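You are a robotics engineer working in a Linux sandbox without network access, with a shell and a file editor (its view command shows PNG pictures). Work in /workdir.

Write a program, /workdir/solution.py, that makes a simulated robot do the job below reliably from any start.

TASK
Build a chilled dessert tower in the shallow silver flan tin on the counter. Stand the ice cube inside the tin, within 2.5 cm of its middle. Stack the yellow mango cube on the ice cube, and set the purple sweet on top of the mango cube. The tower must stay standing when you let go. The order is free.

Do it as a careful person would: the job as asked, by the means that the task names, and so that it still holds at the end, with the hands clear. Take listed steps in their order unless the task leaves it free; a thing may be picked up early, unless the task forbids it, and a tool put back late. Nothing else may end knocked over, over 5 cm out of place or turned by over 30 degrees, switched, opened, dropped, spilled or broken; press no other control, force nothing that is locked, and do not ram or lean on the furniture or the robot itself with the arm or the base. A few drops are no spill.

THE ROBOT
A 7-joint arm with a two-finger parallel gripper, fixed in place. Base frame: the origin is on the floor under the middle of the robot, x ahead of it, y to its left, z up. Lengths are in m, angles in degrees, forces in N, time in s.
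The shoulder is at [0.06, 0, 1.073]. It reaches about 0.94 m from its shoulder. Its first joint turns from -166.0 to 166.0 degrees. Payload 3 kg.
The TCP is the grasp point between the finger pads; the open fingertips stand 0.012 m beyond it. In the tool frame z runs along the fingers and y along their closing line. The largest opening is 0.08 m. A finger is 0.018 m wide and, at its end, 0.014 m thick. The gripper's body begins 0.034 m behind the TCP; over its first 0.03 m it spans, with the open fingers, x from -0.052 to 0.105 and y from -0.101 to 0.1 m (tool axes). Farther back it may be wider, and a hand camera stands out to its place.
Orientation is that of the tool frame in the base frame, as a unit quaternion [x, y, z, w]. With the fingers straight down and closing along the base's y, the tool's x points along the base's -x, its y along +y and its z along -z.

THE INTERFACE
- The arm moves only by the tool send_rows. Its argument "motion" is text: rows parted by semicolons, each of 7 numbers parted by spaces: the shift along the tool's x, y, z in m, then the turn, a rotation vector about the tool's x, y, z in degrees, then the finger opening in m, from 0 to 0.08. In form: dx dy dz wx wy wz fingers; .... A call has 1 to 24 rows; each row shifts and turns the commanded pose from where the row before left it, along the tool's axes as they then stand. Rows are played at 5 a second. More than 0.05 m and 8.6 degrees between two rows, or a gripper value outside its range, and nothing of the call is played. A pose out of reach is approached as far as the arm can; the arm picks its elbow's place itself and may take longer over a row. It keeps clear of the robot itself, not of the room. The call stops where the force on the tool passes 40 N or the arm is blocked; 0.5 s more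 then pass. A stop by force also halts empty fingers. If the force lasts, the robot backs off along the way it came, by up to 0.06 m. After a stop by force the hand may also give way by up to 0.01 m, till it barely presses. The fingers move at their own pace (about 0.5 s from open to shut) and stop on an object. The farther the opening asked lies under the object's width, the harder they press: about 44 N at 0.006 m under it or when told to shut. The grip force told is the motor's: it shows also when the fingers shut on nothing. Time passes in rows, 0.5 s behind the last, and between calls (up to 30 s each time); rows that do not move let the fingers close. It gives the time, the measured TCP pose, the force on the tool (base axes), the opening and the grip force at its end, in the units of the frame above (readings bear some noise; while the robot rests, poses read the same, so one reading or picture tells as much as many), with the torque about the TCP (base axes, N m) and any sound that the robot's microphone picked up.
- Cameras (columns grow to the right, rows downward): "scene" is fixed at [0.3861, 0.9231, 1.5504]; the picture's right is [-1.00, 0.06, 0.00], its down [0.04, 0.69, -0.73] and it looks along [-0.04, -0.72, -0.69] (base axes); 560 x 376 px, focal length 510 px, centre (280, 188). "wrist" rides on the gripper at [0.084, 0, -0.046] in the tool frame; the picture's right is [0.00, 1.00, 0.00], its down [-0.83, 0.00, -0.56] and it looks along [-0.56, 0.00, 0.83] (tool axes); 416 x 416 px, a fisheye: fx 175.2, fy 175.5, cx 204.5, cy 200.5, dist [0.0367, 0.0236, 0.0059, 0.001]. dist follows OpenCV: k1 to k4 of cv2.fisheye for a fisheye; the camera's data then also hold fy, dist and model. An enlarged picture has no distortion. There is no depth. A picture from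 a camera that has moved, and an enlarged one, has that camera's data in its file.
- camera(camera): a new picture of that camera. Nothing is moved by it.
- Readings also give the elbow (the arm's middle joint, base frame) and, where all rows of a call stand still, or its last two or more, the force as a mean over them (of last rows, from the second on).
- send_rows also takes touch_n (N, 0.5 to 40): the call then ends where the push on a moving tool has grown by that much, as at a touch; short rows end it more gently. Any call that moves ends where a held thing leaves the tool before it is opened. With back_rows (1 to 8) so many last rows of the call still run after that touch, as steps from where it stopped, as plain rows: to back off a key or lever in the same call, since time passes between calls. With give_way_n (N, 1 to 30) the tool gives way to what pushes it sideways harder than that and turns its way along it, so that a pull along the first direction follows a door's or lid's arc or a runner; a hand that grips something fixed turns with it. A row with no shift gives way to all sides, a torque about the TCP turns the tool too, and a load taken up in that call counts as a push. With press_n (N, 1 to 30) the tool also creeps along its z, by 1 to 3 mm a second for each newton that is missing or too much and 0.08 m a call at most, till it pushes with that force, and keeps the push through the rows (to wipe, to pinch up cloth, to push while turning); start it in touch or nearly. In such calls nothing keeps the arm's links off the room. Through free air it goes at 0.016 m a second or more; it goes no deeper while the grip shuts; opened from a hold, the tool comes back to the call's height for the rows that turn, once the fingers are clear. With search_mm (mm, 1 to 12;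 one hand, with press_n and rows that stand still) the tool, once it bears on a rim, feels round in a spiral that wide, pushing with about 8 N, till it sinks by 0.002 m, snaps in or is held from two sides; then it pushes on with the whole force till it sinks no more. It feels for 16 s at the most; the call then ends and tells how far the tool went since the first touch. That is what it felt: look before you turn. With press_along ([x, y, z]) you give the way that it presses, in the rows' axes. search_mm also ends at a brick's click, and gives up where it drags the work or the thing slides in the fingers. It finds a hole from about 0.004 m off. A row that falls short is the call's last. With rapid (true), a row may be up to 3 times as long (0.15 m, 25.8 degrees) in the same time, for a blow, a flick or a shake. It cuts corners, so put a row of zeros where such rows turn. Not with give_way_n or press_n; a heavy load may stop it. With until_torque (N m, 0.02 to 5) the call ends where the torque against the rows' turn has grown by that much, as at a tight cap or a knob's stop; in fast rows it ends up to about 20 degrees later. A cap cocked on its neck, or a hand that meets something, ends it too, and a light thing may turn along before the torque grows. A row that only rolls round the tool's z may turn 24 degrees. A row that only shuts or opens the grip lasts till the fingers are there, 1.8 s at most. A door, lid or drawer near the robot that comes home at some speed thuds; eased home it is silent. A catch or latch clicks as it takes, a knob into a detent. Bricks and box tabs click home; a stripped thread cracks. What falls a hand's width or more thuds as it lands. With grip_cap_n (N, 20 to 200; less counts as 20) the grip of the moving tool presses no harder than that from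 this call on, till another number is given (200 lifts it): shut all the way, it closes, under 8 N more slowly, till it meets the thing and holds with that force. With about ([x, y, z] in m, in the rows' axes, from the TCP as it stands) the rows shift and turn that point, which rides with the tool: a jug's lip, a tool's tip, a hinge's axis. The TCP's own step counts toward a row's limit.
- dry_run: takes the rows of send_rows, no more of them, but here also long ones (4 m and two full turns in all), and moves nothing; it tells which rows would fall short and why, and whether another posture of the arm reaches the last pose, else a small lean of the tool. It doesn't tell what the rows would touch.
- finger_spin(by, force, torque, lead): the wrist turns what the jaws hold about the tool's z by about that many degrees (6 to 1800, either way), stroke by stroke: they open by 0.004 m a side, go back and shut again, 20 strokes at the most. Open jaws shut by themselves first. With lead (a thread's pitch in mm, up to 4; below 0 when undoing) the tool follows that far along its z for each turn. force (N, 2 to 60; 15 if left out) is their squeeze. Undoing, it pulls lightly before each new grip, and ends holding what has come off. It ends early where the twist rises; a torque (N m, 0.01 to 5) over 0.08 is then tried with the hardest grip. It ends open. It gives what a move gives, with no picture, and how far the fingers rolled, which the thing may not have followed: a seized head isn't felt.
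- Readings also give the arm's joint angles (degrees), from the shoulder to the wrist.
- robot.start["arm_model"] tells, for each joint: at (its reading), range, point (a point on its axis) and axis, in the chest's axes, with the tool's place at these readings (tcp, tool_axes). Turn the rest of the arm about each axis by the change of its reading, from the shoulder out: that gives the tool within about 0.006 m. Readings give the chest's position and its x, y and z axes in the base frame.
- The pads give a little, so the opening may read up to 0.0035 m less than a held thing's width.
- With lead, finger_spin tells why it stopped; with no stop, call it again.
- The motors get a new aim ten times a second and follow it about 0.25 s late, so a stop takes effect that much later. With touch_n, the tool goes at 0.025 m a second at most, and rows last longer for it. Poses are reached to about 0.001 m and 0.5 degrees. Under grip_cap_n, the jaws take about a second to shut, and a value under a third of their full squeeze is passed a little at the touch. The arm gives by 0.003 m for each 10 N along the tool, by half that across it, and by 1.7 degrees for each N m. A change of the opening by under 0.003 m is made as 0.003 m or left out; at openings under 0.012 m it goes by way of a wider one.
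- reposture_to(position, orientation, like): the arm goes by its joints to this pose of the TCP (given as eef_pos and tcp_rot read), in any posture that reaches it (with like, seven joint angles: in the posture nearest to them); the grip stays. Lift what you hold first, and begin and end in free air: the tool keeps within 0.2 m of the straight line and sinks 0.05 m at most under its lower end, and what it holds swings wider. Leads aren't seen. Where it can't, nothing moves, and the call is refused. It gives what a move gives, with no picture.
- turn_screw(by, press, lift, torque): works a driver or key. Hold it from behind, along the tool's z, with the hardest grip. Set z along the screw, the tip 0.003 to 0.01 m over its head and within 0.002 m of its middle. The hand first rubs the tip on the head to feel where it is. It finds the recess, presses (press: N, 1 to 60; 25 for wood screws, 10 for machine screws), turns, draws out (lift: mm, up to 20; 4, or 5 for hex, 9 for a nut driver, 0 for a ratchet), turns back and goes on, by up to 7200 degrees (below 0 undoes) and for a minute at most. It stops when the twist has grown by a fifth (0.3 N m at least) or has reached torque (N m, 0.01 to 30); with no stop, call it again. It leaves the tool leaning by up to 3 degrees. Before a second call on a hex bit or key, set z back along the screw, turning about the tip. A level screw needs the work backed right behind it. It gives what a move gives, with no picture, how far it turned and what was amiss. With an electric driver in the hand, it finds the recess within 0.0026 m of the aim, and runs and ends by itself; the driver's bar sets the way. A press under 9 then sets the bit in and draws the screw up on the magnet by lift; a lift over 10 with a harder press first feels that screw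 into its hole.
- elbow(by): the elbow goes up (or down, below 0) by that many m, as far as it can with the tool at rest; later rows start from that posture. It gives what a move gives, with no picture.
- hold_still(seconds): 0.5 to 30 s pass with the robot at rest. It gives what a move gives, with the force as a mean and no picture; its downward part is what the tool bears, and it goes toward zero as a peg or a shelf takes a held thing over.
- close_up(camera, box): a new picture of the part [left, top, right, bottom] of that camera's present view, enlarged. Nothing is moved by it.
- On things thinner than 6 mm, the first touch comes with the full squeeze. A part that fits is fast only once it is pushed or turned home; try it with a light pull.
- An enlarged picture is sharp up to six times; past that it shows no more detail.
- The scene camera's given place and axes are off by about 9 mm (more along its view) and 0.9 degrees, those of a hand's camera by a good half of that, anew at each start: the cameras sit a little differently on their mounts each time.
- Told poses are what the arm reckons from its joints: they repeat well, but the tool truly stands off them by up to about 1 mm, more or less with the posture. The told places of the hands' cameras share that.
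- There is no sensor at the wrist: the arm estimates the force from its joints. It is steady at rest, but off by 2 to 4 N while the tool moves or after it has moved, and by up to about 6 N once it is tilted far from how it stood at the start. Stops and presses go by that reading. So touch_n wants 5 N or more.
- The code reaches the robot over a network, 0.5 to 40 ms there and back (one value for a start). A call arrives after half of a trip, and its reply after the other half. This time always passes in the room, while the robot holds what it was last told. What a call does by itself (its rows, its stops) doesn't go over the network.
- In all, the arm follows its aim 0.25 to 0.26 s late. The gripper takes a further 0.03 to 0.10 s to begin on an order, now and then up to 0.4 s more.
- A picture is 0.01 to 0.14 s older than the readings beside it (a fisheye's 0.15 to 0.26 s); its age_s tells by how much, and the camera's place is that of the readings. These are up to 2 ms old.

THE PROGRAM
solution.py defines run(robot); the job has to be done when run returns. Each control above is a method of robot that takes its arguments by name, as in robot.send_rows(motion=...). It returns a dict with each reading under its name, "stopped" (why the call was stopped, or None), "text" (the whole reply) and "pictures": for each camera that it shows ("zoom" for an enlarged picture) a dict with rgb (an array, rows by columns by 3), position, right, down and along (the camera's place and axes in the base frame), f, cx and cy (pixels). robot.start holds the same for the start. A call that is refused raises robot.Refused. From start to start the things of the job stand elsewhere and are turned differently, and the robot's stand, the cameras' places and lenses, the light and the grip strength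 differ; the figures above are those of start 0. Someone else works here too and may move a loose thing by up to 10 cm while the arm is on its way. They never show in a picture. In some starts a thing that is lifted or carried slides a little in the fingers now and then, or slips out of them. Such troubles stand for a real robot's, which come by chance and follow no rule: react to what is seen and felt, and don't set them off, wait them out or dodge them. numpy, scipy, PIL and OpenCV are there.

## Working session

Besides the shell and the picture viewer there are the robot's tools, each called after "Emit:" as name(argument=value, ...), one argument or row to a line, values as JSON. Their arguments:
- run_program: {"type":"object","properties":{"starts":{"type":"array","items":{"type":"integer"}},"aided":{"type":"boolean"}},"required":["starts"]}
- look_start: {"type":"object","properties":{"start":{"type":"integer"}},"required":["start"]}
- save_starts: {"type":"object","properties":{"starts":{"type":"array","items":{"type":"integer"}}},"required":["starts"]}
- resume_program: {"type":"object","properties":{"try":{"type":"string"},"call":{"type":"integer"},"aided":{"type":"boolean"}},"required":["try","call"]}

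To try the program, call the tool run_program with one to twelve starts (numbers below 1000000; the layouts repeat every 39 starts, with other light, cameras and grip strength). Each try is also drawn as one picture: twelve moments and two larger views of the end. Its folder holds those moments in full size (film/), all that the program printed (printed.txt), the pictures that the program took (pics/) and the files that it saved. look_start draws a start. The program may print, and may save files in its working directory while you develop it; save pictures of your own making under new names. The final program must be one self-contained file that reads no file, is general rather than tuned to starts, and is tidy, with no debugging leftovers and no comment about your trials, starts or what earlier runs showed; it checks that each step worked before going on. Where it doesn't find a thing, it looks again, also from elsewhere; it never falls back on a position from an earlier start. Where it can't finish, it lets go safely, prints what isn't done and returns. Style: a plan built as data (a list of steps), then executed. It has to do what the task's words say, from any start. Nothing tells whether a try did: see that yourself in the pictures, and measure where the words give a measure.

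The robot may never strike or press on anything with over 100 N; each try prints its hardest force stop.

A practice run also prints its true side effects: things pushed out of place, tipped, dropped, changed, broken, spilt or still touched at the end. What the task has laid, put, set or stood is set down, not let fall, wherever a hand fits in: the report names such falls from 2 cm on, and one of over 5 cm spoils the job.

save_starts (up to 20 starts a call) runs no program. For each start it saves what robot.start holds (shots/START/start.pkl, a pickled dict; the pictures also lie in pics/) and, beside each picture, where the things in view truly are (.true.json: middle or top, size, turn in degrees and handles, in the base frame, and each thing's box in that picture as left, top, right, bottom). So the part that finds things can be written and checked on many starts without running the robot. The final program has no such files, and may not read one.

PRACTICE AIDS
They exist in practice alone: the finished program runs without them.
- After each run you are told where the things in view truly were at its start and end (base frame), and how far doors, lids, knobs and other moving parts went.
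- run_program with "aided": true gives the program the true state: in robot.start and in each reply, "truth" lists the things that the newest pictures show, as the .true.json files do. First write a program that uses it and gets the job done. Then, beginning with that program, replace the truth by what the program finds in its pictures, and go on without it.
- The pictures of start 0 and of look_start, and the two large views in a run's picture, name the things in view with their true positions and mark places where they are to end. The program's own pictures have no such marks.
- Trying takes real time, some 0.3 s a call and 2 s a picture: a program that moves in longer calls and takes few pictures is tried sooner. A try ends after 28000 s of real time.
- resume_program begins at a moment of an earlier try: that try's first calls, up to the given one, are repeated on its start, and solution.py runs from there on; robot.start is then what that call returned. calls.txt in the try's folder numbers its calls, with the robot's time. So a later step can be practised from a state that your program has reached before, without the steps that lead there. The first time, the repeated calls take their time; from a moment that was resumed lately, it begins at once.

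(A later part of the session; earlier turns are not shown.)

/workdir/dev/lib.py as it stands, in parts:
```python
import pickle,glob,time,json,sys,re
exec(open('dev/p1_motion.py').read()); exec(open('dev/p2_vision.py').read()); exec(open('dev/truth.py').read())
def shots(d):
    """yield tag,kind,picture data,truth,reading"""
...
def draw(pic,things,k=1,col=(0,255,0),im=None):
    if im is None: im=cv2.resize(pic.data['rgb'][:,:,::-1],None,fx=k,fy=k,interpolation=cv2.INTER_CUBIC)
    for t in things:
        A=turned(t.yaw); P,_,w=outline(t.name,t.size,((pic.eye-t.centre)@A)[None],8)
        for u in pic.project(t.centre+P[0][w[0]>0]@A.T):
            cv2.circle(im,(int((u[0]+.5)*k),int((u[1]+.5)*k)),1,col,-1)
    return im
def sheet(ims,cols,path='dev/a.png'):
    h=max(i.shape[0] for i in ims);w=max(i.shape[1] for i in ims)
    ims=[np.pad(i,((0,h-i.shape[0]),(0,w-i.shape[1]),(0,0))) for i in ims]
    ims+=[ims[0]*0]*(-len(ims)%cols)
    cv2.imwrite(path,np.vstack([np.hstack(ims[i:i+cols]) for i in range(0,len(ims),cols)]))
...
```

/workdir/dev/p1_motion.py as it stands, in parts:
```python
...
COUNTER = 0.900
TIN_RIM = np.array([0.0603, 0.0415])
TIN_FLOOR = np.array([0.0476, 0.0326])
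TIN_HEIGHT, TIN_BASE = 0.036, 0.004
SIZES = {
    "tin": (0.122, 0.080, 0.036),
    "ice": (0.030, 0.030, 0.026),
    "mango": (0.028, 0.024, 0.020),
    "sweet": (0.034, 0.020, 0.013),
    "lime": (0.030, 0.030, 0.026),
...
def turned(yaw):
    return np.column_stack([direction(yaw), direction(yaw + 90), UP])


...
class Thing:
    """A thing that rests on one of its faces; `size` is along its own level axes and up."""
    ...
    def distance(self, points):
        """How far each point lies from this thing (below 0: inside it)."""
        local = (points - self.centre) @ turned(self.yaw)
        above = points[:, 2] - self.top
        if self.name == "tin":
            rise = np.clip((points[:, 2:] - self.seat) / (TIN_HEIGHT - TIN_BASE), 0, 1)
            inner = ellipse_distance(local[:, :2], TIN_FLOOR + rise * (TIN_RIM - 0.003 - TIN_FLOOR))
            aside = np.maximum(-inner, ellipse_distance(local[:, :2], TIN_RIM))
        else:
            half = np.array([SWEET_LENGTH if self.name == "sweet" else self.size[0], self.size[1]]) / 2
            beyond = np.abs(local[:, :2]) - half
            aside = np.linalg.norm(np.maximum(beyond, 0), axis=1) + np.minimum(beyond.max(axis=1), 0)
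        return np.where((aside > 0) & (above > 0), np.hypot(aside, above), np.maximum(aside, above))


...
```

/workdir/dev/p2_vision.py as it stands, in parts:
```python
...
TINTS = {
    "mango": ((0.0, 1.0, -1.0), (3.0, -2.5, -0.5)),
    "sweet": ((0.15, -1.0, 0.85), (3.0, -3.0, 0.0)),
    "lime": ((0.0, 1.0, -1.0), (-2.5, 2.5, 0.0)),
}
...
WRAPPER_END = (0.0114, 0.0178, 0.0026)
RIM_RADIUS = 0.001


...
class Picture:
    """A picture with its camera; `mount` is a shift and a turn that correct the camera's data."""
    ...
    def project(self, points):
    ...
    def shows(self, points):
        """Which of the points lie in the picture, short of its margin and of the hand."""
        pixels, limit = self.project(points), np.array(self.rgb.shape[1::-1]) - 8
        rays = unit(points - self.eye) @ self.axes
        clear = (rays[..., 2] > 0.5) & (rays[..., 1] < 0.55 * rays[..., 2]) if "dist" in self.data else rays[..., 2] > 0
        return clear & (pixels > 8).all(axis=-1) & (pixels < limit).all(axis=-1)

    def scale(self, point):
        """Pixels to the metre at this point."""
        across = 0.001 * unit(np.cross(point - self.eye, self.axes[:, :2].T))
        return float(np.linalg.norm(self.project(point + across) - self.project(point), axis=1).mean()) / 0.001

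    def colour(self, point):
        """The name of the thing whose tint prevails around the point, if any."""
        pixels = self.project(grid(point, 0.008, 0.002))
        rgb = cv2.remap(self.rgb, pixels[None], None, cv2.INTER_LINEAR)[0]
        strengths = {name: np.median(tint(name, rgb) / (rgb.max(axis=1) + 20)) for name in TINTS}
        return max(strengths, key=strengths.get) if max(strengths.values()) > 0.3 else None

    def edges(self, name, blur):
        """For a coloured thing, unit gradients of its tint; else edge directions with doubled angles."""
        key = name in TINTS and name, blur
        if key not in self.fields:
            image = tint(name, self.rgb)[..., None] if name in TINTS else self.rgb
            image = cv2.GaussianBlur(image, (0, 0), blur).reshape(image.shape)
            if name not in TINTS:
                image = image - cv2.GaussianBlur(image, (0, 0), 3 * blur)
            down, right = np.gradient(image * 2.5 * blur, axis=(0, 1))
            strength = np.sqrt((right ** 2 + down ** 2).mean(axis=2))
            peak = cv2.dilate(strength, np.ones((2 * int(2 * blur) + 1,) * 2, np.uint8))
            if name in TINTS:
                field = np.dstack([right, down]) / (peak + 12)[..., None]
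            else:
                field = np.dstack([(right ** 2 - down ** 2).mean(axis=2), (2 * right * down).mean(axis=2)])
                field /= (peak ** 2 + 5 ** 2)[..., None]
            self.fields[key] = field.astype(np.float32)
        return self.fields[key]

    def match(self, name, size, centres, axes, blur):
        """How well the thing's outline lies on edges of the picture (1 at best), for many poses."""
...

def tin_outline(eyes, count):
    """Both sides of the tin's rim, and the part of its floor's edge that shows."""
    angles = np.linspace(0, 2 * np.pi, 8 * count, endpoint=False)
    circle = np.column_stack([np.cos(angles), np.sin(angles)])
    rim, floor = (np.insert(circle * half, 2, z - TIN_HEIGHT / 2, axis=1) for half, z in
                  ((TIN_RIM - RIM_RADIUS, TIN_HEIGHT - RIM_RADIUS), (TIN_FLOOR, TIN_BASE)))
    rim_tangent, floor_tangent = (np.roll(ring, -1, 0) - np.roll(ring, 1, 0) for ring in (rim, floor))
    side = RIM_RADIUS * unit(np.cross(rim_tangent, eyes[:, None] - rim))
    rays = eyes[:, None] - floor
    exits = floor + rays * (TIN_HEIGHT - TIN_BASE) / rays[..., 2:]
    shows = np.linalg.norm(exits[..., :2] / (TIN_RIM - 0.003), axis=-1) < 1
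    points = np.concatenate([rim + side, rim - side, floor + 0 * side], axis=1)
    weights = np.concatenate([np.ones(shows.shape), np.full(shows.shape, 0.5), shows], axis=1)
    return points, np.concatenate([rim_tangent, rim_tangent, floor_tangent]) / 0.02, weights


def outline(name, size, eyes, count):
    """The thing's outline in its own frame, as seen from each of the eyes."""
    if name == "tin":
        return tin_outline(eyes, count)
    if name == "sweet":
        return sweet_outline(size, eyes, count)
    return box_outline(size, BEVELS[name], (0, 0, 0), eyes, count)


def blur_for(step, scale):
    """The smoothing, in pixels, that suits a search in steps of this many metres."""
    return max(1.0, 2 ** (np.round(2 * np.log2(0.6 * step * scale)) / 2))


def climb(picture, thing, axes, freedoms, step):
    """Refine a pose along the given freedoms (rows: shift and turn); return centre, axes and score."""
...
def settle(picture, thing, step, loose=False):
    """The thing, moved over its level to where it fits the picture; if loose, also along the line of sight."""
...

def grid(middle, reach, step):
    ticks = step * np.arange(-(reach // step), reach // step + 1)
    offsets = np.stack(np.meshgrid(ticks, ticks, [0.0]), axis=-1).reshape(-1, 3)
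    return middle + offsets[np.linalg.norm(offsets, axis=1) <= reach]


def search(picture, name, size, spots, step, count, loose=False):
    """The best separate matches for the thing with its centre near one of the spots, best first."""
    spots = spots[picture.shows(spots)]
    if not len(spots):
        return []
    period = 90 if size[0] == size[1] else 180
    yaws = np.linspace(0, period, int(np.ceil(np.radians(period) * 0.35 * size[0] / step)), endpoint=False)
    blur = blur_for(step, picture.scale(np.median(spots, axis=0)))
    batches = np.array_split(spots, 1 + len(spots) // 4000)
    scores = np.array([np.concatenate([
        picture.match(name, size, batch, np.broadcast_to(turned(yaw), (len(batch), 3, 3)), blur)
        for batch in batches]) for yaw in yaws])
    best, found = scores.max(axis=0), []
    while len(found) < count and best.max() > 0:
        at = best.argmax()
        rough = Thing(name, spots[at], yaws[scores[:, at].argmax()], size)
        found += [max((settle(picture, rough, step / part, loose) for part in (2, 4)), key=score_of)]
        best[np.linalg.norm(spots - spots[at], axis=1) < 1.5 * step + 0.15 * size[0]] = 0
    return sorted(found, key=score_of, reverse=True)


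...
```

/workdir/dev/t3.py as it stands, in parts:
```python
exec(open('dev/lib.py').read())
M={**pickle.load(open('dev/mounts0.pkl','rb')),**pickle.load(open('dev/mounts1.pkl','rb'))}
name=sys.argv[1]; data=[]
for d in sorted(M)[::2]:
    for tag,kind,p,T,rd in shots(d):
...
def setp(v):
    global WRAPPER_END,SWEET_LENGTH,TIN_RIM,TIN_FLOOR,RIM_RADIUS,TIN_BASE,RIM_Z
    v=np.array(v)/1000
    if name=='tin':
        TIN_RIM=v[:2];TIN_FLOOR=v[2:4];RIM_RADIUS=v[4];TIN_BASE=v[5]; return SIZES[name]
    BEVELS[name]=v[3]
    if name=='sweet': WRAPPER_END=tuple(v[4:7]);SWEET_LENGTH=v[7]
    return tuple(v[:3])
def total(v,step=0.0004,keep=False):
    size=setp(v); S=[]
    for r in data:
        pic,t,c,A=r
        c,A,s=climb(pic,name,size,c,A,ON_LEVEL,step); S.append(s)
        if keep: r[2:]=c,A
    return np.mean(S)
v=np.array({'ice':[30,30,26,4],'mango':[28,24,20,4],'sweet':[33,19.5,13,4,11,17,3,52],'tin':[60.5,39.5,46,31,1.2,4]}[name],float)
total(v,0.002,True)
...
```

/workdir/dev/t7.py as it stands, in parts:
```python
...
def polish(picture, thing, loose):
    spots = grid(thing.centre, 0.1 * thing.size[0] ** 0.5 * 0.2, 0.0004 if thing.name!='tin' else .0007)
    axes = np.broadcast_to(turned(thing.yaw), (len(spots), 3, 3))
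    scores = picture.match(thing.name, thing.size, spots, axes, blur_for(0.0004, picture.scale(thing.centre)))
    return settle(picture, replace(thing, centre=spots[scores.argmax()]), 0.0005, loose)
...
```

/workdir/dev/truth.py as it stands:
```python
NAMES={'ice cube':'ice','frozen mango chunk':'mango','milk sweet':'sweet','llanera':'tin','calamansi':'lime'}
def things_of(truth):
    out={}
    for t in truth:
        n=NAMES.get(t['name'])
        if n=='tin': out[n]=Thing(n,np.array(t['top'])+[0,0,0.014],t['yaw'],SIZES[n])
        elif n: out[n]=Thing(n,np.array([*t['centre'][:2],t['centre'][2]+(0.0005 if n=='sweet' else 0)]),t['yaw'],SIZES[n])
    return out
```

```bash
cd /workdir; python - <<'E'
s=open('dev/p2_vision.py').read()
s=s.replace('''            if name not in TINTS:
                image = image - cv2.GaussianBlur(image, (0, 0), 3 * blur)
''','')
s=s.replace('''        rough = Thing(name, spots[at], yaws[scores[:, at].argmax()], size)
        found += [max((settle(picture, rough, step / part, loose) for part in (2, 4)), key=score_of)]
''','''        found.append(settle(picture, Thing(name, spots[at], yaws[scores[:, at].argmax()], size), step / 2, loose))
''')
s=s.replace('''def grid(middle''','''def polish(picture, thing, loose=False):
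    """The thing at the very best fit in its close neighbourhood."""
    spots = grid(thing.centre, 0.004, 0.0004)
    axes = np.broadcast_to(turned(thing.yaw), (len(spots), 3, 3))
    scores = picture.match(thing.name, thing.size, spots, axes, blur_for(0.0004, picture.scale(thing.centre)))
    return settle(picture, replace(thing, centre=spots[scores.argmax()]), 0.0005, loose)


def grid(middle''')
open('dev/p2_vision.py','w').write(s)
E
cat > dev/t8.py <<'E'
exec(open('dev/lib.py').read())
for d in sorted(glob.glob('runs/00[67]_*'))[int(sys.argv[1])::2]:
  for tag,kind,p,T,rd in shots(d):
    if kind!='wrist' or tag!='survey': continue
    pic=Picture(p); o=[];t0=time.time()
    for n in('mango','sweet','lime','ice','tin'):
        step=0.008 if n=='tin' else 0.005
        z=grid(np.array([*pic.eye[:2],COUNTER+SIZES[n][2]/2]),0.4,step)
        f=search(pic,n,SIZES[n],z,step,5)
        f=[x for x in f if n in TINTS or not pic.colour(x.centre)]
        if n not in T: o.append(f'{n} hidden {f[0].score:.2f}');continue
        e=[np.linalg.norm(x.centre-T[n].centre) for x in f]
        ok=[i for i in range(len(f)) if e[i]<0.025]
        fs=max([x.score for x,d in zip(f,e) if d>=0.025]+[0])
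        o.append(f'{n} '+(f'#{ok[0]} {f[ok[0]].score:.2f}' if ok else 'MISS'+('   ' if pic.shows(T[n].centre) else 'out'))+f'/{fs:.2f}')
    print(d[14:].ljust(3),' | '.join(o),'%.1fs'%(time.time()-t0),flush=True)
E
export OMP_NUM_THREADS=1; time (python dev/t8.py 0 > /tmp/a & python dev/t8.py 1 >/tmp/b; wait); cat /tmp/a /tmp/b
```

```text
1   mango #0 0.75/0.29 | sweet #0 0.66/0.00 | lime #0 0.69/0.00 | ice #0 0.78/0.57 | tin #0 0.45/0.31 2.7s
1   mango #0 0.71/0.24 | sweet #0 0.63/0.23 | lime #0 0.57/0.00 | ice #0 0.83/0.31 | tin #0 0.46/0.22 2.6s
1   mango #0 0.67/0.24 | sweet #0 0.57/0.19 | lime #0 0.58/0.00 | ice #0 0.79/0.48 | tin #0 0.52/0.31 2.6s
12  mango #0 0.70/0.00 | sweet #0 0.63/0.00 | lime #0 0.66/0.00 | ice #0 0.85/0.26 | tin #0 0.42/0.33 2.8s
12  mango #0 0.71/0.17 | sweet #0 0.65/0.00 | lime #0 0.64/0.00 | ice #0 0.84/0.38 | tin #0 0.41/0.28 3.1s
12  mango #0 0.75/0.16 | sweet #0 0.64/0.36 | lime #0 0.56/0.00 | ice #0 0.70/0.41 | tin #0 0.32/0.30 2.8s
20  mango #0 0.73/0.25 | sweet #0 0.66/0.00 | lime #0 0.62/0.00 | ice #0 0.81/0.55 | tin #0 0.41/0.31 2.6s
20  mango #0 0.74/0.16 | sweet #0 0.63/0.00 | lime #0 0.52/0.00 | ice #0 0.77/0.36 | tin #0 0.50/0.21 2.8s
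20  mango #0 0.74/0.18 | sweet #0 0.67/0.18 | lime #0 0.43/0.00 | ice #0 0.69/0.39 | tin #0 0.48/0.29 2.7s
3   mango #0 0.67/0.21 | sweet #0 0.67/0.00 | lime #0 0.61/0.00 | ice #0 0.85/0.37 | tin #0 0.43/0.24 2.6s
3   mango #0 0.73/0.20 | sweet #0 0.66/0.00 | lime #0 0.58/0.15 | ice #0 0.83/0.30 | tin #0 0.48/0.30 2.8s
3   mango #0 0.76/0.28 | sweet #0 0.42/0.00 | lime #0 0.58/0.13 | ice #0 0.81/0.40 | tin #0 0.60/0.31 2.8s
4   mango #0 0.70/0.25 | sweet #0 0.68/0.00 | lime #0 0.66/0.00 | ice #0 0.86/0.44 | tin #0 0.43/0.19 2.8s
4   mango #0 0.76/0.16 | sweet #0 0.71/0.00 | lime #0 0.62/0.00 | ice #0 0.77/0.37 | tin #0 0.53/0.21 2.8s
4   mango #0 0.66/0.26 | sweet #0 0.44/0.16 | lime #0 0.56/0.00 | ice #0 0.81/0.42 | tin #0 0.53/0.23 3.0s
6   mango #0 0.72/0.00 | sweet #0 0.63/0.00 | lime #0 0.61/0.00 | ice #0 0.75/0.37 | tin #0 0.49/0.28 2.8s
6   mango #0 0.75/0.18 | sweet #0 0.67/0.00 | lime #0 0.57/0.00 | ice #0 0.81/0.32 | tin #0 0.49/0.26 2.9s
6   mango #0 0.77/0.18 | sweet #0 0.70/0.00 | lime #0 0.47/0.00 | ice MISS   /0.43 | tin #0 0.46/0.27 2.7s
46  mango #0 0.63/0.00 | sweet #0 0.68/0.00 | lime #0 0.65/0.00 | ice #0 0.82/0.38 | tin #0 0.50/0.23 2.6s
46  mango #0 0.77/0.18 | sweet #0 0.69/0.00 | lime #0 0.66/0.00 | ice #0 0.83/0.45 | tin #0 0.55/0.24 3.0s
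46  mango #0 0.73/0.24 | sweet #0 0.45/0.00 | lime #0 0.54/0.00 | ice #1 0.48/0.52 | tin #0 0.48/0.28 2.6s
49  mango #0 0.73/0.17 | sweet #0 0.66/0.00 | lime #0 0.64/0.00 | ice #0 0.85/0.38 | tin #0 0.48/0.23 2.5s
49  mango #0 0.72/0.16 | sweet #0 0.62/0.00 | lime #0 0.58/0.00 | ice #0 0.84/0.30 | tin #0 0.38/0.20 2.7s
49  mango #0 0.76/0.16 | sweet #0 0.63/0.00 | lime #0 0.48/0.00 | ice MISSout/0.41 | tin #0 0.52/0.24 2.5s
53  mango #0 0.75/0.22 | sweet #0 0.66/0.00 | lime #0 0.66/0.00 | ice #0 0.81/0.34 | tin #0 0.43/0.22 3.0s
53  mango #0 0.74/0.18 | sweet #0 0.68/0.00 | lime #0 0.63/0.00 | ice #0 0.83/0.28 | tin #0 0.46/0.20 2.7s
53  mango #0 0.76/0.20 | sweet #0 0.68/0.18 | lime #0 0.61/0.09 | ice #0 0.74/0.49 | tin #0 0.52/0.33 2.7s
55  mango #0 0.71/0.27 | sweet #0 0.68/0.00 | lime #0 0.69/0.00 | ice #0 0.80/0.36 | tin #0 0.47/0.22 2.7s
55  mango #0 0.77/0.16 | sweet #0 0.69/0.00 | lime #0 0.64/0.00 | ice #0 0.74/0.32 | tin #0 0.40/0.23 2.9s
55  mango #0 0.75/0.18 | sweet #0 0.67/0.00 | lime #0 0.62/0.00 | ice #0 0.76/0.43 | tin #0 0.53/0.27 2.6s
57  mango #0 0.70/0.16 | sweet #0 0.58/0.00 | lime #0 0.58/0.00 | ice #0 0.90/0.43 | tin #0 0.52/0.26 2.6s
57  mango #0 0.69/0.19 | sweet #0 0.61/0.18 | lime #0 0.57/0.00 | ice #0 0.85/0.36 | tin #0 0.53/0.21 2.8s
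57  mango #0 0.70/0.24 | sweet #0 0.63/0.00 | lime #0 0.50/0.00 | ice #0 0.70/0.43 | tin #0 0.39/0.26 2.6s
60  mango #0 0.71/0.26 | sweet #0 0.66/0.00 | lime #0 0.64/0.00 | ice #0 0.78/0.36 | tin #0 0.46/0.21 2.8s
60  mango #0 0.74/0.17 | sweet #0 0.64/0.00 | lime #0 0.63/0.00 | ice #0 0.77/0.30 | tin #0 0.40/0.22 2.8s
60  mango #0 0.66/0.18 | sweet #0 0.64/0.00 | lime #0 0.53/0.11 | ice MISS   /0.45 | tin MISS   /0.26 2.5s
10  mango #0 0.69/0.19 | sweet #0 0.61/0.00 | lime #0 0.58/0.22 | ice #0 0.80/0.37 | tin #0 0.50/0.22 2.8s
10  mango #0 0.70/0.17 | sweet #0 0.49/0.00 | lime #0 0.51/0.17 | ice #0 0.84/0.33 | tin #0 0.42/0.21 2.7s
10  mango #0 0.72/0.17 | sweet #0 0.60/0.00 | lime #0 0.52/0.12 | ice MISSout/0.42 | tin #0 0.45/0.23 2.8s
2   mango #0 0.71/0.00 | sweet #0 0.62/0.00 | lime #0 0.69/0.00 | ice #0 0.83/0.40 | tin #0 0.35/0.25 3.0s
2   mango #0 0.76/0.19 | sweet #0 0.69/0.00 | lime #0 0.66/0.00 | ice #0 0.82/0.36 | tin MISS   /0.23 2.8s
2   mango #0 0.75/0.20 | sweet #0 0.71/0.00 | lime #0 0.58/0.16 | ice #0 0.64/0.40 | tin MISS   /0.29 2.7s
28  mango #0 0.73/0.17 | sweet #0 0.61/0.00 | lime #0 0.53/0.00 | ice #0 0.80/0.48 | tin #0 0.53/0.28 2.8s
28  mango #0 0.66/0.20 | sweet #0 0.59/0.00 | lime #0 0.50/0.00 | ice #0 0.81/0.33 | tin #0 0.54/0.30 2.9s
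28  mango #0 0.70/0.19 | sweet #0 0.35/0.00 | lime #0 0.36/0.00 | ice MISS   /0.46 | tin #0 0.41/0.35 2.7s
31  mango #0 0.72/0.29 | sweet #0 0.63/0.00 | lime #0 0.62/0.19 | ice #0 0.83/0.38 | tin #0 0.44/0.26 2.6s
31  mango #0 0.73/0.23 | sweet #0 0.65/0.00 | lime #0 0.60/0.00 | ice #0 0.81/0.39 | tin #0 0.43/0.19 2.8s
31  mango #0 0.74/0.22 | sweet #0 0.64/0.14 | lime MISS   /0.18 | ice #0 0.66/0.41 | tin MISS   /0.25 2.6s
5   mango #0 0.72/0.17 | sweet #0 0.64/0.00 | lime #0 0.63/0.00 | ice #0 0.80/0.41 | tin #0 0.49/0.24 2.8s
5   mango #0 0.75/0.20 | sweet #0 0.67/0.00 | lime #0 0.63/0.00 | ice #0 0.80/0.36 | tin #0 0.48/0.19 2.8s
5   mango #0 0.61/0.30 | sweet #0 0.69/0.15 | lime #0 0.57/0.00 | ice MISS   /0.60 | tin #0 0.46/0.27 2.7s
8   mango #0 0.72/0.00 | sweet #0 0.68/0.00 | lime #0 0.60/0.00 | ice #0 0.77/0.36 | tin #0 0.42/0.29 3.0s
8   mango #0 0.77/0.16 | sweet #0 0.64/0.00 | lime #0 0.45/0.00 | ice #0 0.88/0.49 | tin #0 0.43/0.22 2.8s
8   mango #0 0.76/0.16 | sweet #0 0.43/0.17 | lime #0 0.48/0.00 | ice MISS   /0.40 | tin #0 0.54/0.33 3.0s
48  mango #0 0.68/0.16 | sweet #0 0.67/0.00 | lime #0 0.56/0.00 | ice #0 0.80/0.37 | tin #0 0.46/0.19 3.0s
48  mango #0 0.70/0.19 | sweet #0 0.48/0.19 | lime #0 0.50/0.00 | ice #0 0.82/0.37 | tin #0 0.57/0.20 2.9s
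48  mango #0 0.74/0.20 | sweet #0 0.58/0.00 | lime #0 0.43/0.00 | ice #0 0.62/0.45 | tin #0 0.40/0.23 2.6s
50  mango #0 0.74/0.18 | sweet #0 0.68/0.18 | lime #0 0.60/0.00 | ice #0 0.77/0.39 | tin #0 0.42/0.22 2.6s
50  mango #0 0.74/0.20 | sweet #0 0.68/0.00 | lime #0 0.58/0.00 | ice #0 0.83/0.35 | tin #0 0.55/0.26 2.9s
50  mango #0 0.58/0.20 | sweet #0 0.43/0.00 | lime #0 0.42/0.00 | ice #0 0.69/0.42 | tin #0 0.48/0.28 2.8s
54  mango #0 0.77/0.26 | sweet #0 0.69/0.00 | lime #0 0.73/0.00 | ice #0 0.80/0.38 | tin #0 0.35/0.26 2.6s
54  mango #0 0.76/0.00 | sweet #0 0.65/0.00 | lime #0 0.64/0.00 | ice #0 0.86/0.53 | tin #0 0.55/0.27 2.7s
54  mango #0 0.78/0.35 | sweet #0 0.73/0.00 | lime #0 0.63/0.34 | ice #0 0.54/0.48 | tin #0 0.52/0.39 2.6s
56  mango #4 0.15/0.21 | sweet #0 0.66/0.00 | lime #0 0.58/0.00 | ice #0 0.71/0.48 | tin #0 0.34/0.29 2.6s
56  mango MISS   /0.23 | sweet #0 0.67/0.00 | lime #0 0.55/0.00 | ice #0 0.78/0.43 | tin #0 0.41/0.25 2.7s
56  mango #0 0.73/0.32 | sweet #0 0.62/0.00 | lime #0 0.46/0.13 | ice #0 0.75/0.40 | tin #0 0.53/0.31 2.6s
58  mango #0 0.70/0.00 | sweet #0 0.71/0.00 | lime #0 0.64/0.00 | ice #0 0.81/0.37 | tin #0 0.46/0.19 2.6s
58  mango #0 0.77/0.17 | sweet #0 0.67/0.00 | lime #0 0.61/0.10 | ice #0 0.80/0.38 | tin #0 0.45/0.22 2.7s
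58  mango #0 0.76/0.29 | sweet #0 0.68/0.00 | lime #0 0.62/0.00 | ice #0 0.78/0.40 | tin #0 0.48/0.26 2.5s
70  mango #0 0.73/0.22 | sweet #0 0.64/0.00 | lime #0 0.64/0.00 | ice #0 0.85/0.39 | tin #0 0.36/0.28 3.1s
70  mango #0 0.72/0.20 | sweet #0 0.66/0.00 | lime #0 0.58/0.00 | ice #0 0.80/0.43 | tin #0 0.40/0.18 2.7s
70  mango #0 0.73/0.18 | sweet #0 0.66/0.00 | lime #0 0.20/0.20 | ice #0 0.65/0.43 | tin MISS   /0.28 2.7s
real	1m39.607s
user	3m11.288s
sys	0m5.476s
```

```bash
cd /workdir; python - <<'E'
exec(open('dev/lib.py').read())
ims=[]
for d in ('runs/007_start56','runs/006_start2','runs/006_start5'):
  for tag,kind,p,T,rd in shots(d):
    if kind=='wrist' and tag=='survey':
        pic=Picture(p); im=draw(pic,[],1.3)
        for n in('mango','ice','tin'):
            step=0.008 if n=='tin' else 0.005
            f=[x for x in search(pic,n,SIZES[n],grid(np.array([*pic.eye[:2],COUNTER+SIZES[n][2]/2]),0.4,step),step,5) if n in TINTS or not pic.colour(x.centre)]
            draw(pic,f[:1],1.3,(0,0,255),im)
        ims.append(im)
sheet(ims,3)
E
```

```text
(no output)
```

View /workdir/dev/a.png

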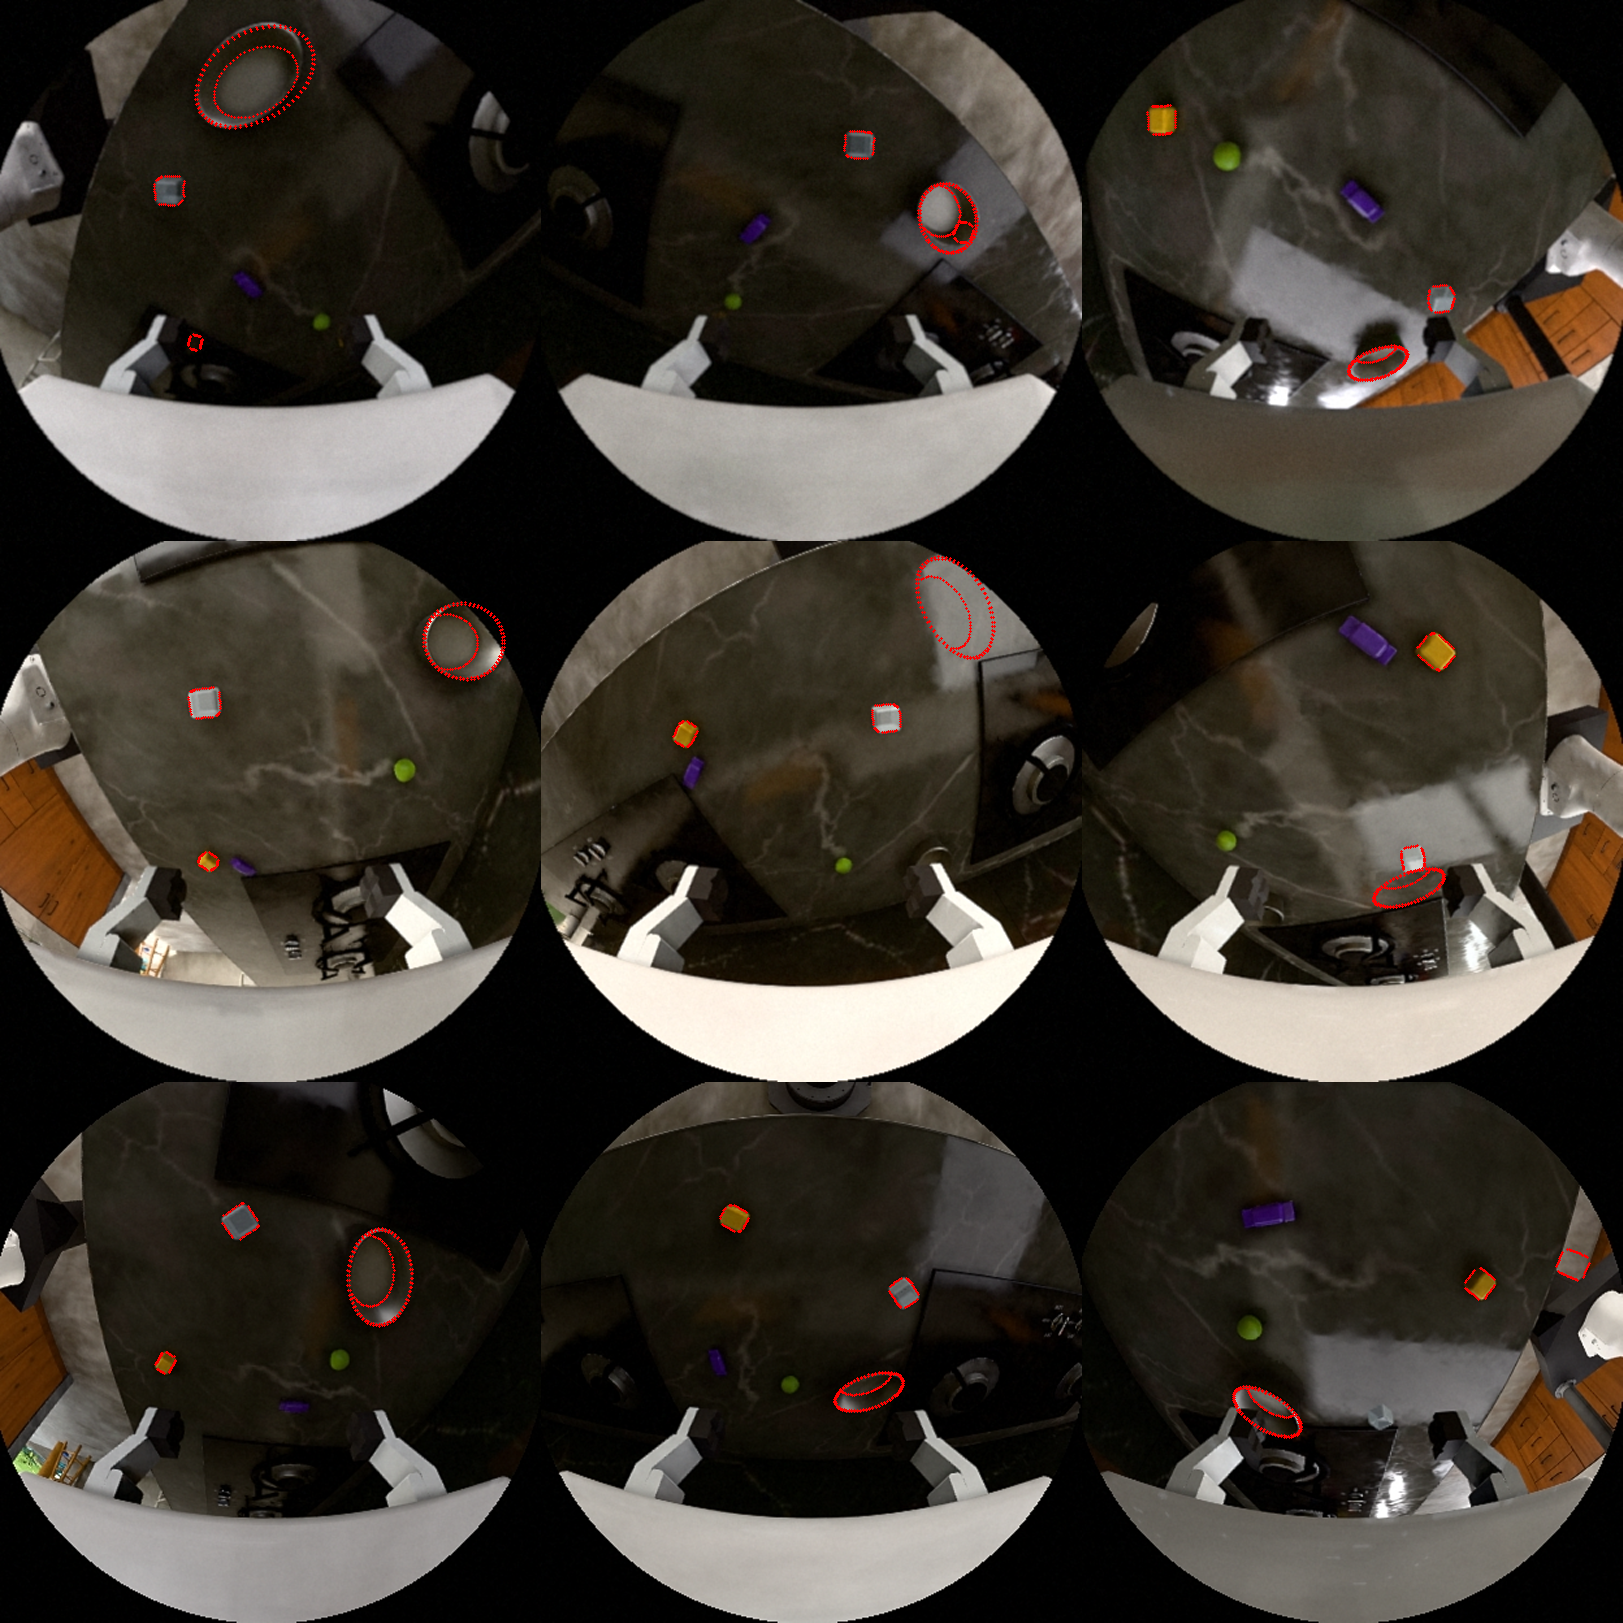

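```bash
cd /workdir; python - <<'E'
exec(open('dev/lib.py').read())
ims=[]
for d in ('runs/007_start56','runs/007_start48','runs/006_start4'):
  m=pickle.load(open(d+'/mount.pkl','rb'))
  for tag,kind,p,T,rd in shots(d):
    if kind=='zoom_wrist' and tag in('over ice',) or (kind=='zoom_wrist' and tag=='survey tin' and len(ims)%2==0):
        pic=Picture(p,m); t=polish(pic,settle(pic,T['tin'],.002,True),True); print(tag,t.score,t.centre-T['tin'].centre)
        # rectify onto the rim plane
        g=np.stack(np.meshgrid(np.arange(-.07,.07,.000175),np.arange(-.05,.05,.000175),[0.018]),-1)[:,:,0]
        u=pic.project(t.centre+g@turned(t.yaw).T)
        im=cv2.remap(p['rgb'][:,:,::-1].copy(),u,None,cv2.INTER_CUBIC); im=(255*(im/255.)**.7).astype(np.uint8)
        for a in np.radians(np.arange(0,360,10)):
            for r,c in((TIN_RIM,(0,255,0)),(TIN_RIM-.002,(0,0,255))): cv2.circle(im,(int((r[0]*np.cos(a)+.07)/.000175),int((r[1]*np.sin(a)+.05)/.000175)),2,c,-1)
        ims.append(im)
sheet(ims,2)
E
```

```text
survey tin 0.5318135112968154 [ 0.00110928 -0.00310688 -0.00271016]
over ice 0.4994715468814974 [ 8.94122326e-04 -5.33289223e-05 -7.54111146e-04]
survey tin 0.6071414715284924 [-0.00153996 -0.00025712  0.00026157]
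over ice 0.5092552279458599 [0.0002643  0.00020231 0.00057484]
survey tin 0.5193233761947825 [-0.000875 -0.0015    0.      ]
over ice 0.5088459069135282 [-7.50949342e-04 -3.28627777e-05  1.76653810e-03]
```

View /workdir/dev/a.png

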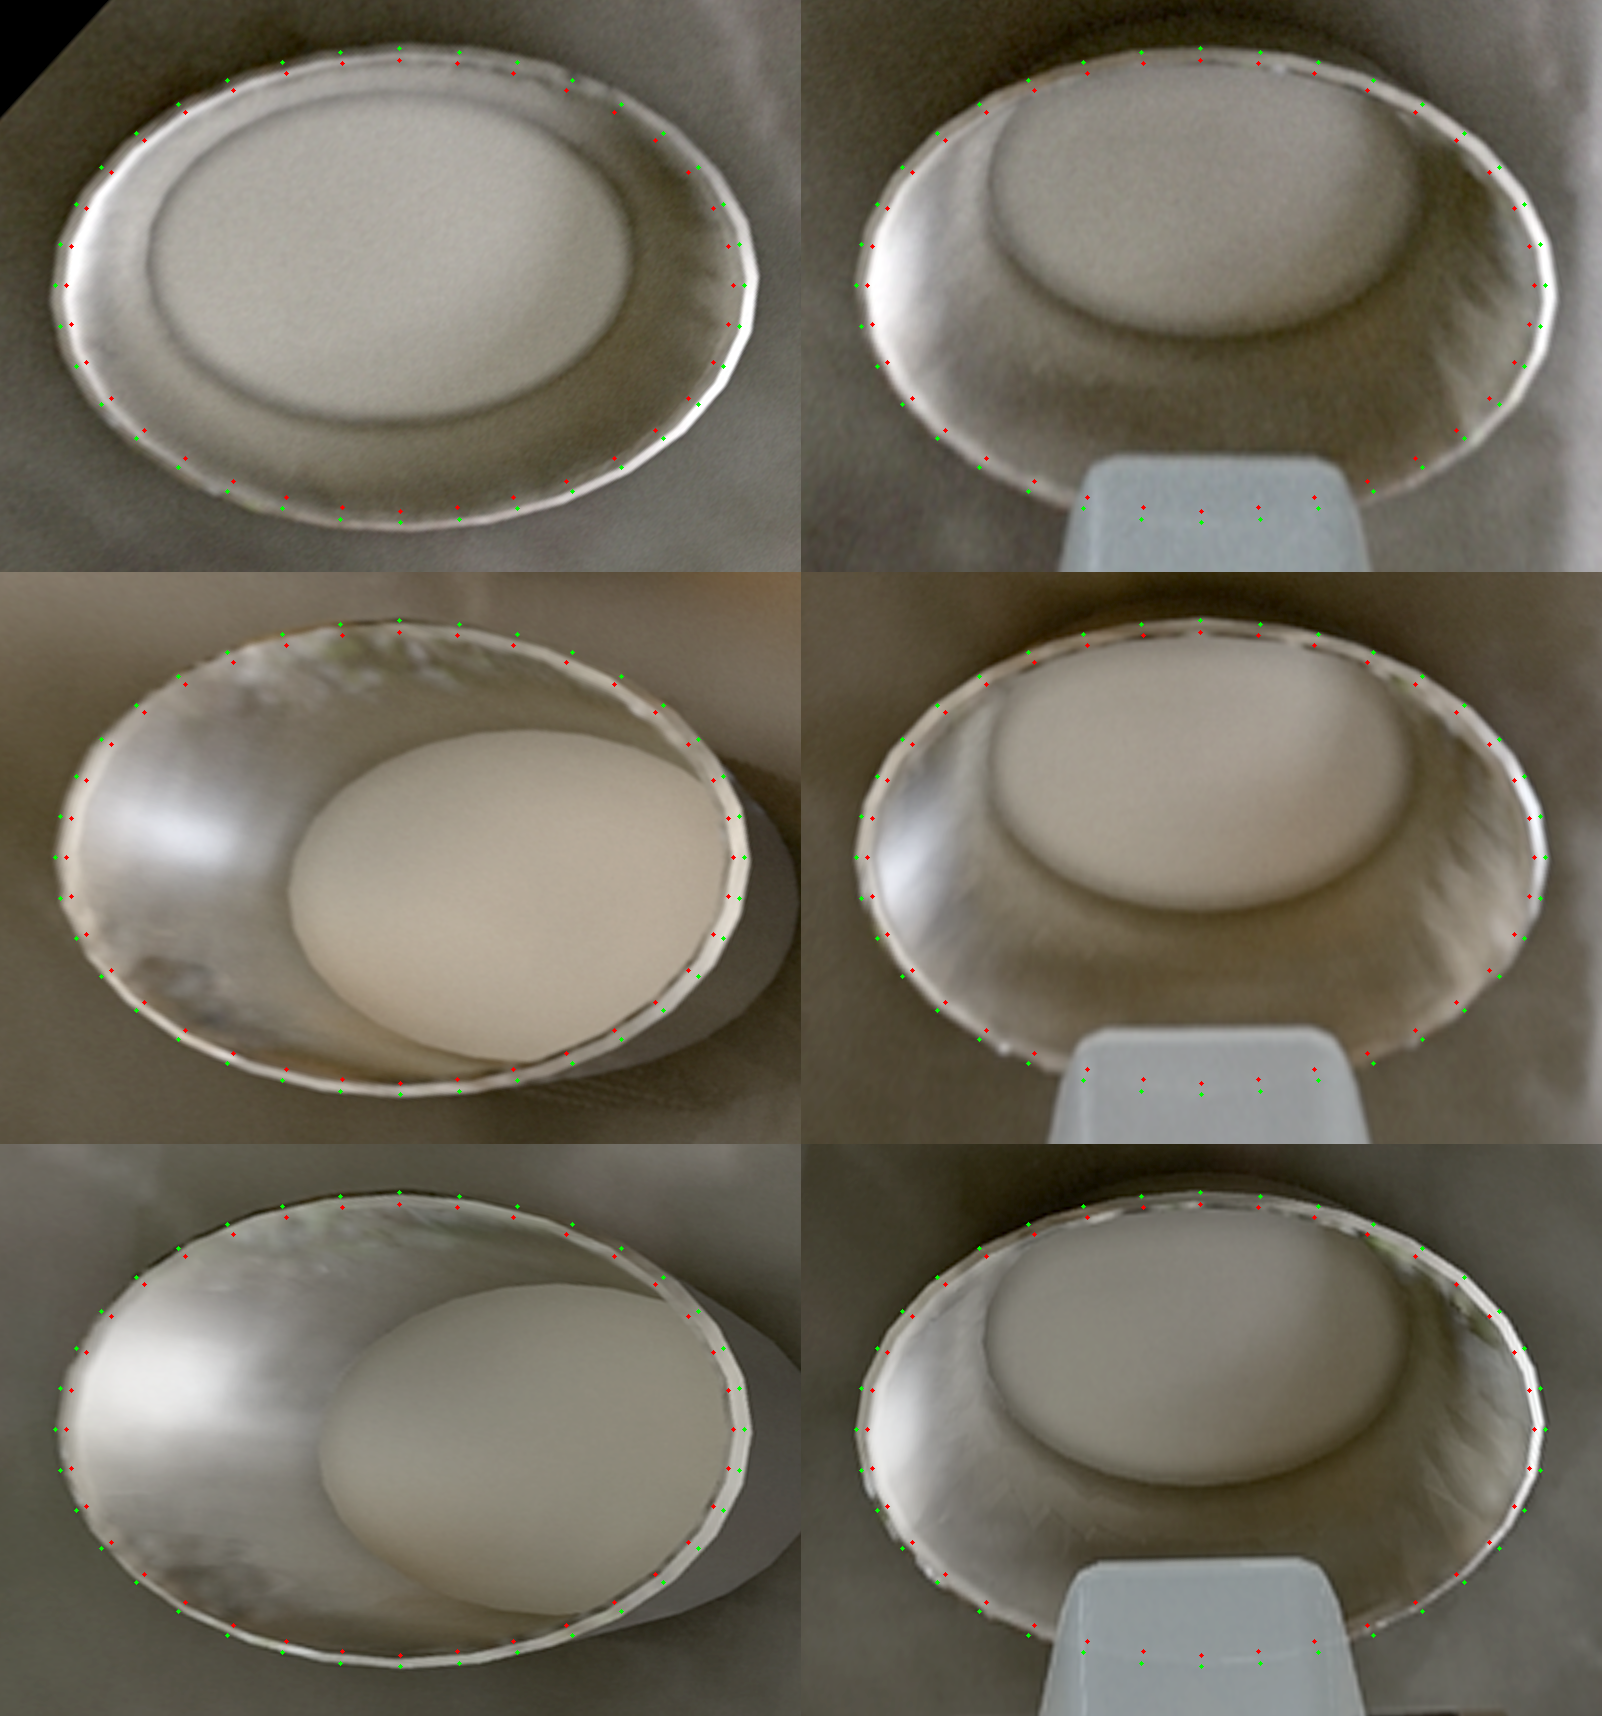

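```bash
cd /workdir; python - <<'E'
s=open('dev/p2_vision.py').read()
a=s.index('def tin_outline'); b=s.index('def outline(')
s=s[:a]+'''def tin_outline(eyes, count):
    """Both edges of the tin's flat rim, and the part of its floor's edge that shows."""
    angles = np.linspace(0, 2 * np.pi, 8 * count, endpoint=False)
    circle = np.column_stack([np.cos(angles), np.sin(angles)])
    rings = np.array([np.insert(circle * half, 2, z - TIN_HEIGHT / 2, axis=1) for half, z in
                      ((TIN_RIM, TIN_HEIGHT), (TIN_MOUTH, TIN_HEIGHT), (TIN_FLOOR, TIN_BASE))])
    tangents = (np.roll(rings, -1, axis=1) - np.roll(rings, 1, axis=1)).reshape(-1, 3) / 0.02
    rays = eyes[:, None] - rings[2]
    exits = rings[2] + rays * (TIN_HEIGHT - TIN_BASE) / rays[..., 2:]
    shows = np.linalg.norm(exits[..., :2] / TIN_MOUTH, axis=-1) < 1
    weights = np.concatenate([np.ones(shows.shape), np.full(shows.shape, 0.5), shows], axis=1)
    return np.broadcast_to(rings.reshape(-1, 3), (*weights.shape, 3)), tangents, weights


'''+s[b:]
s=s.replace('RIM_RADIUS = 0.001\n','')
open('dev/p2_vision.py','w').write(s)
s=open('dev/p1_motion.py').read()
s=s.replace('TIN_RIM = np.array([0.0603, 0.0415])','TIN_RIM = np.array([0.061, 0.0418])\nTIN_MOUTH = np.array([0.0582, 0.0398])').replace('TIN_RIM - 0.003 - TIN_FLOOR','TIN_MOUTH - TIN_FLOOR')
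open('dev/p1_motion.py','w').write(s)
s=open('dev/t3.py').read()
s=s.replace("M={**pickle.load(open('dev/mounts0.pkl','rb')),**pickle.load(open('dev/mounts1.pkl','rb'))}","M={d:pickle.load(open(d+'/mount.pkl','rb')) for d in glob.glob('runs/00[67]_*')}")
s=s.replace("sorted(M)[::2]","sorted(M)").replace("RIM_RADIUS,TIN_BASE,RIM_Z","TIN_MOUTH,TIN_BASE").replace("RIM_RADIUS=v[4];TIN_BASE=v[5]","TIN_MOUTH=v[4:6];TIN_BASE=v[6]").replace("[60.5,39.5,46,31,1.2,4]","[61,41.8,47.6,32.6,58.2,39.8,4]")
s=s.replace("c,A,s=climb(pic,name,size,c,A,ON_LEVEL,step)","c,A,s=climb(pic,replace(t,centre=c,size=size),A,[(1,0,0,0,0,0),(0,1,0,0,0,0),(0,0,0,0,0,1)],step)").replace("[33,19.5,13,4,11,17,3,52]","[34,20,13,5,11.4,17.8,2.6,52]")
open('dev/t3.py','w').write(s)
E
export OMP_NUM_THREADS=1; time (python dev/t3.py tin & python dev/t3.py sweet; wait)
```

```text
72
tin 0.8 [60.2 41.8 47.6 32.6 57.4 39.   4. ] 0.531
118
sweet 0.8 [32.4 19.2 13.   5.   9.8 17.8  2.6 52. ] 0.678
tin 0.4 [60.2 41.8 47.6 32.6 57.4 38.6  4.4] 0.536
tin 0.2 [60.4 41.6 47.4 32.6 57.6 38.6  4.4] 0.541
sweet 0.4 [31.6 19.2 13.   5.   9.  17.8  2.6 52. ] 0.679
sweet 0.2 [31.2 19.4 12.6  5.   8.6 17.8  2.6 52. ] 0.682
real	0m25.726s
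user	0m41.816s
sys	0m2.788s
```

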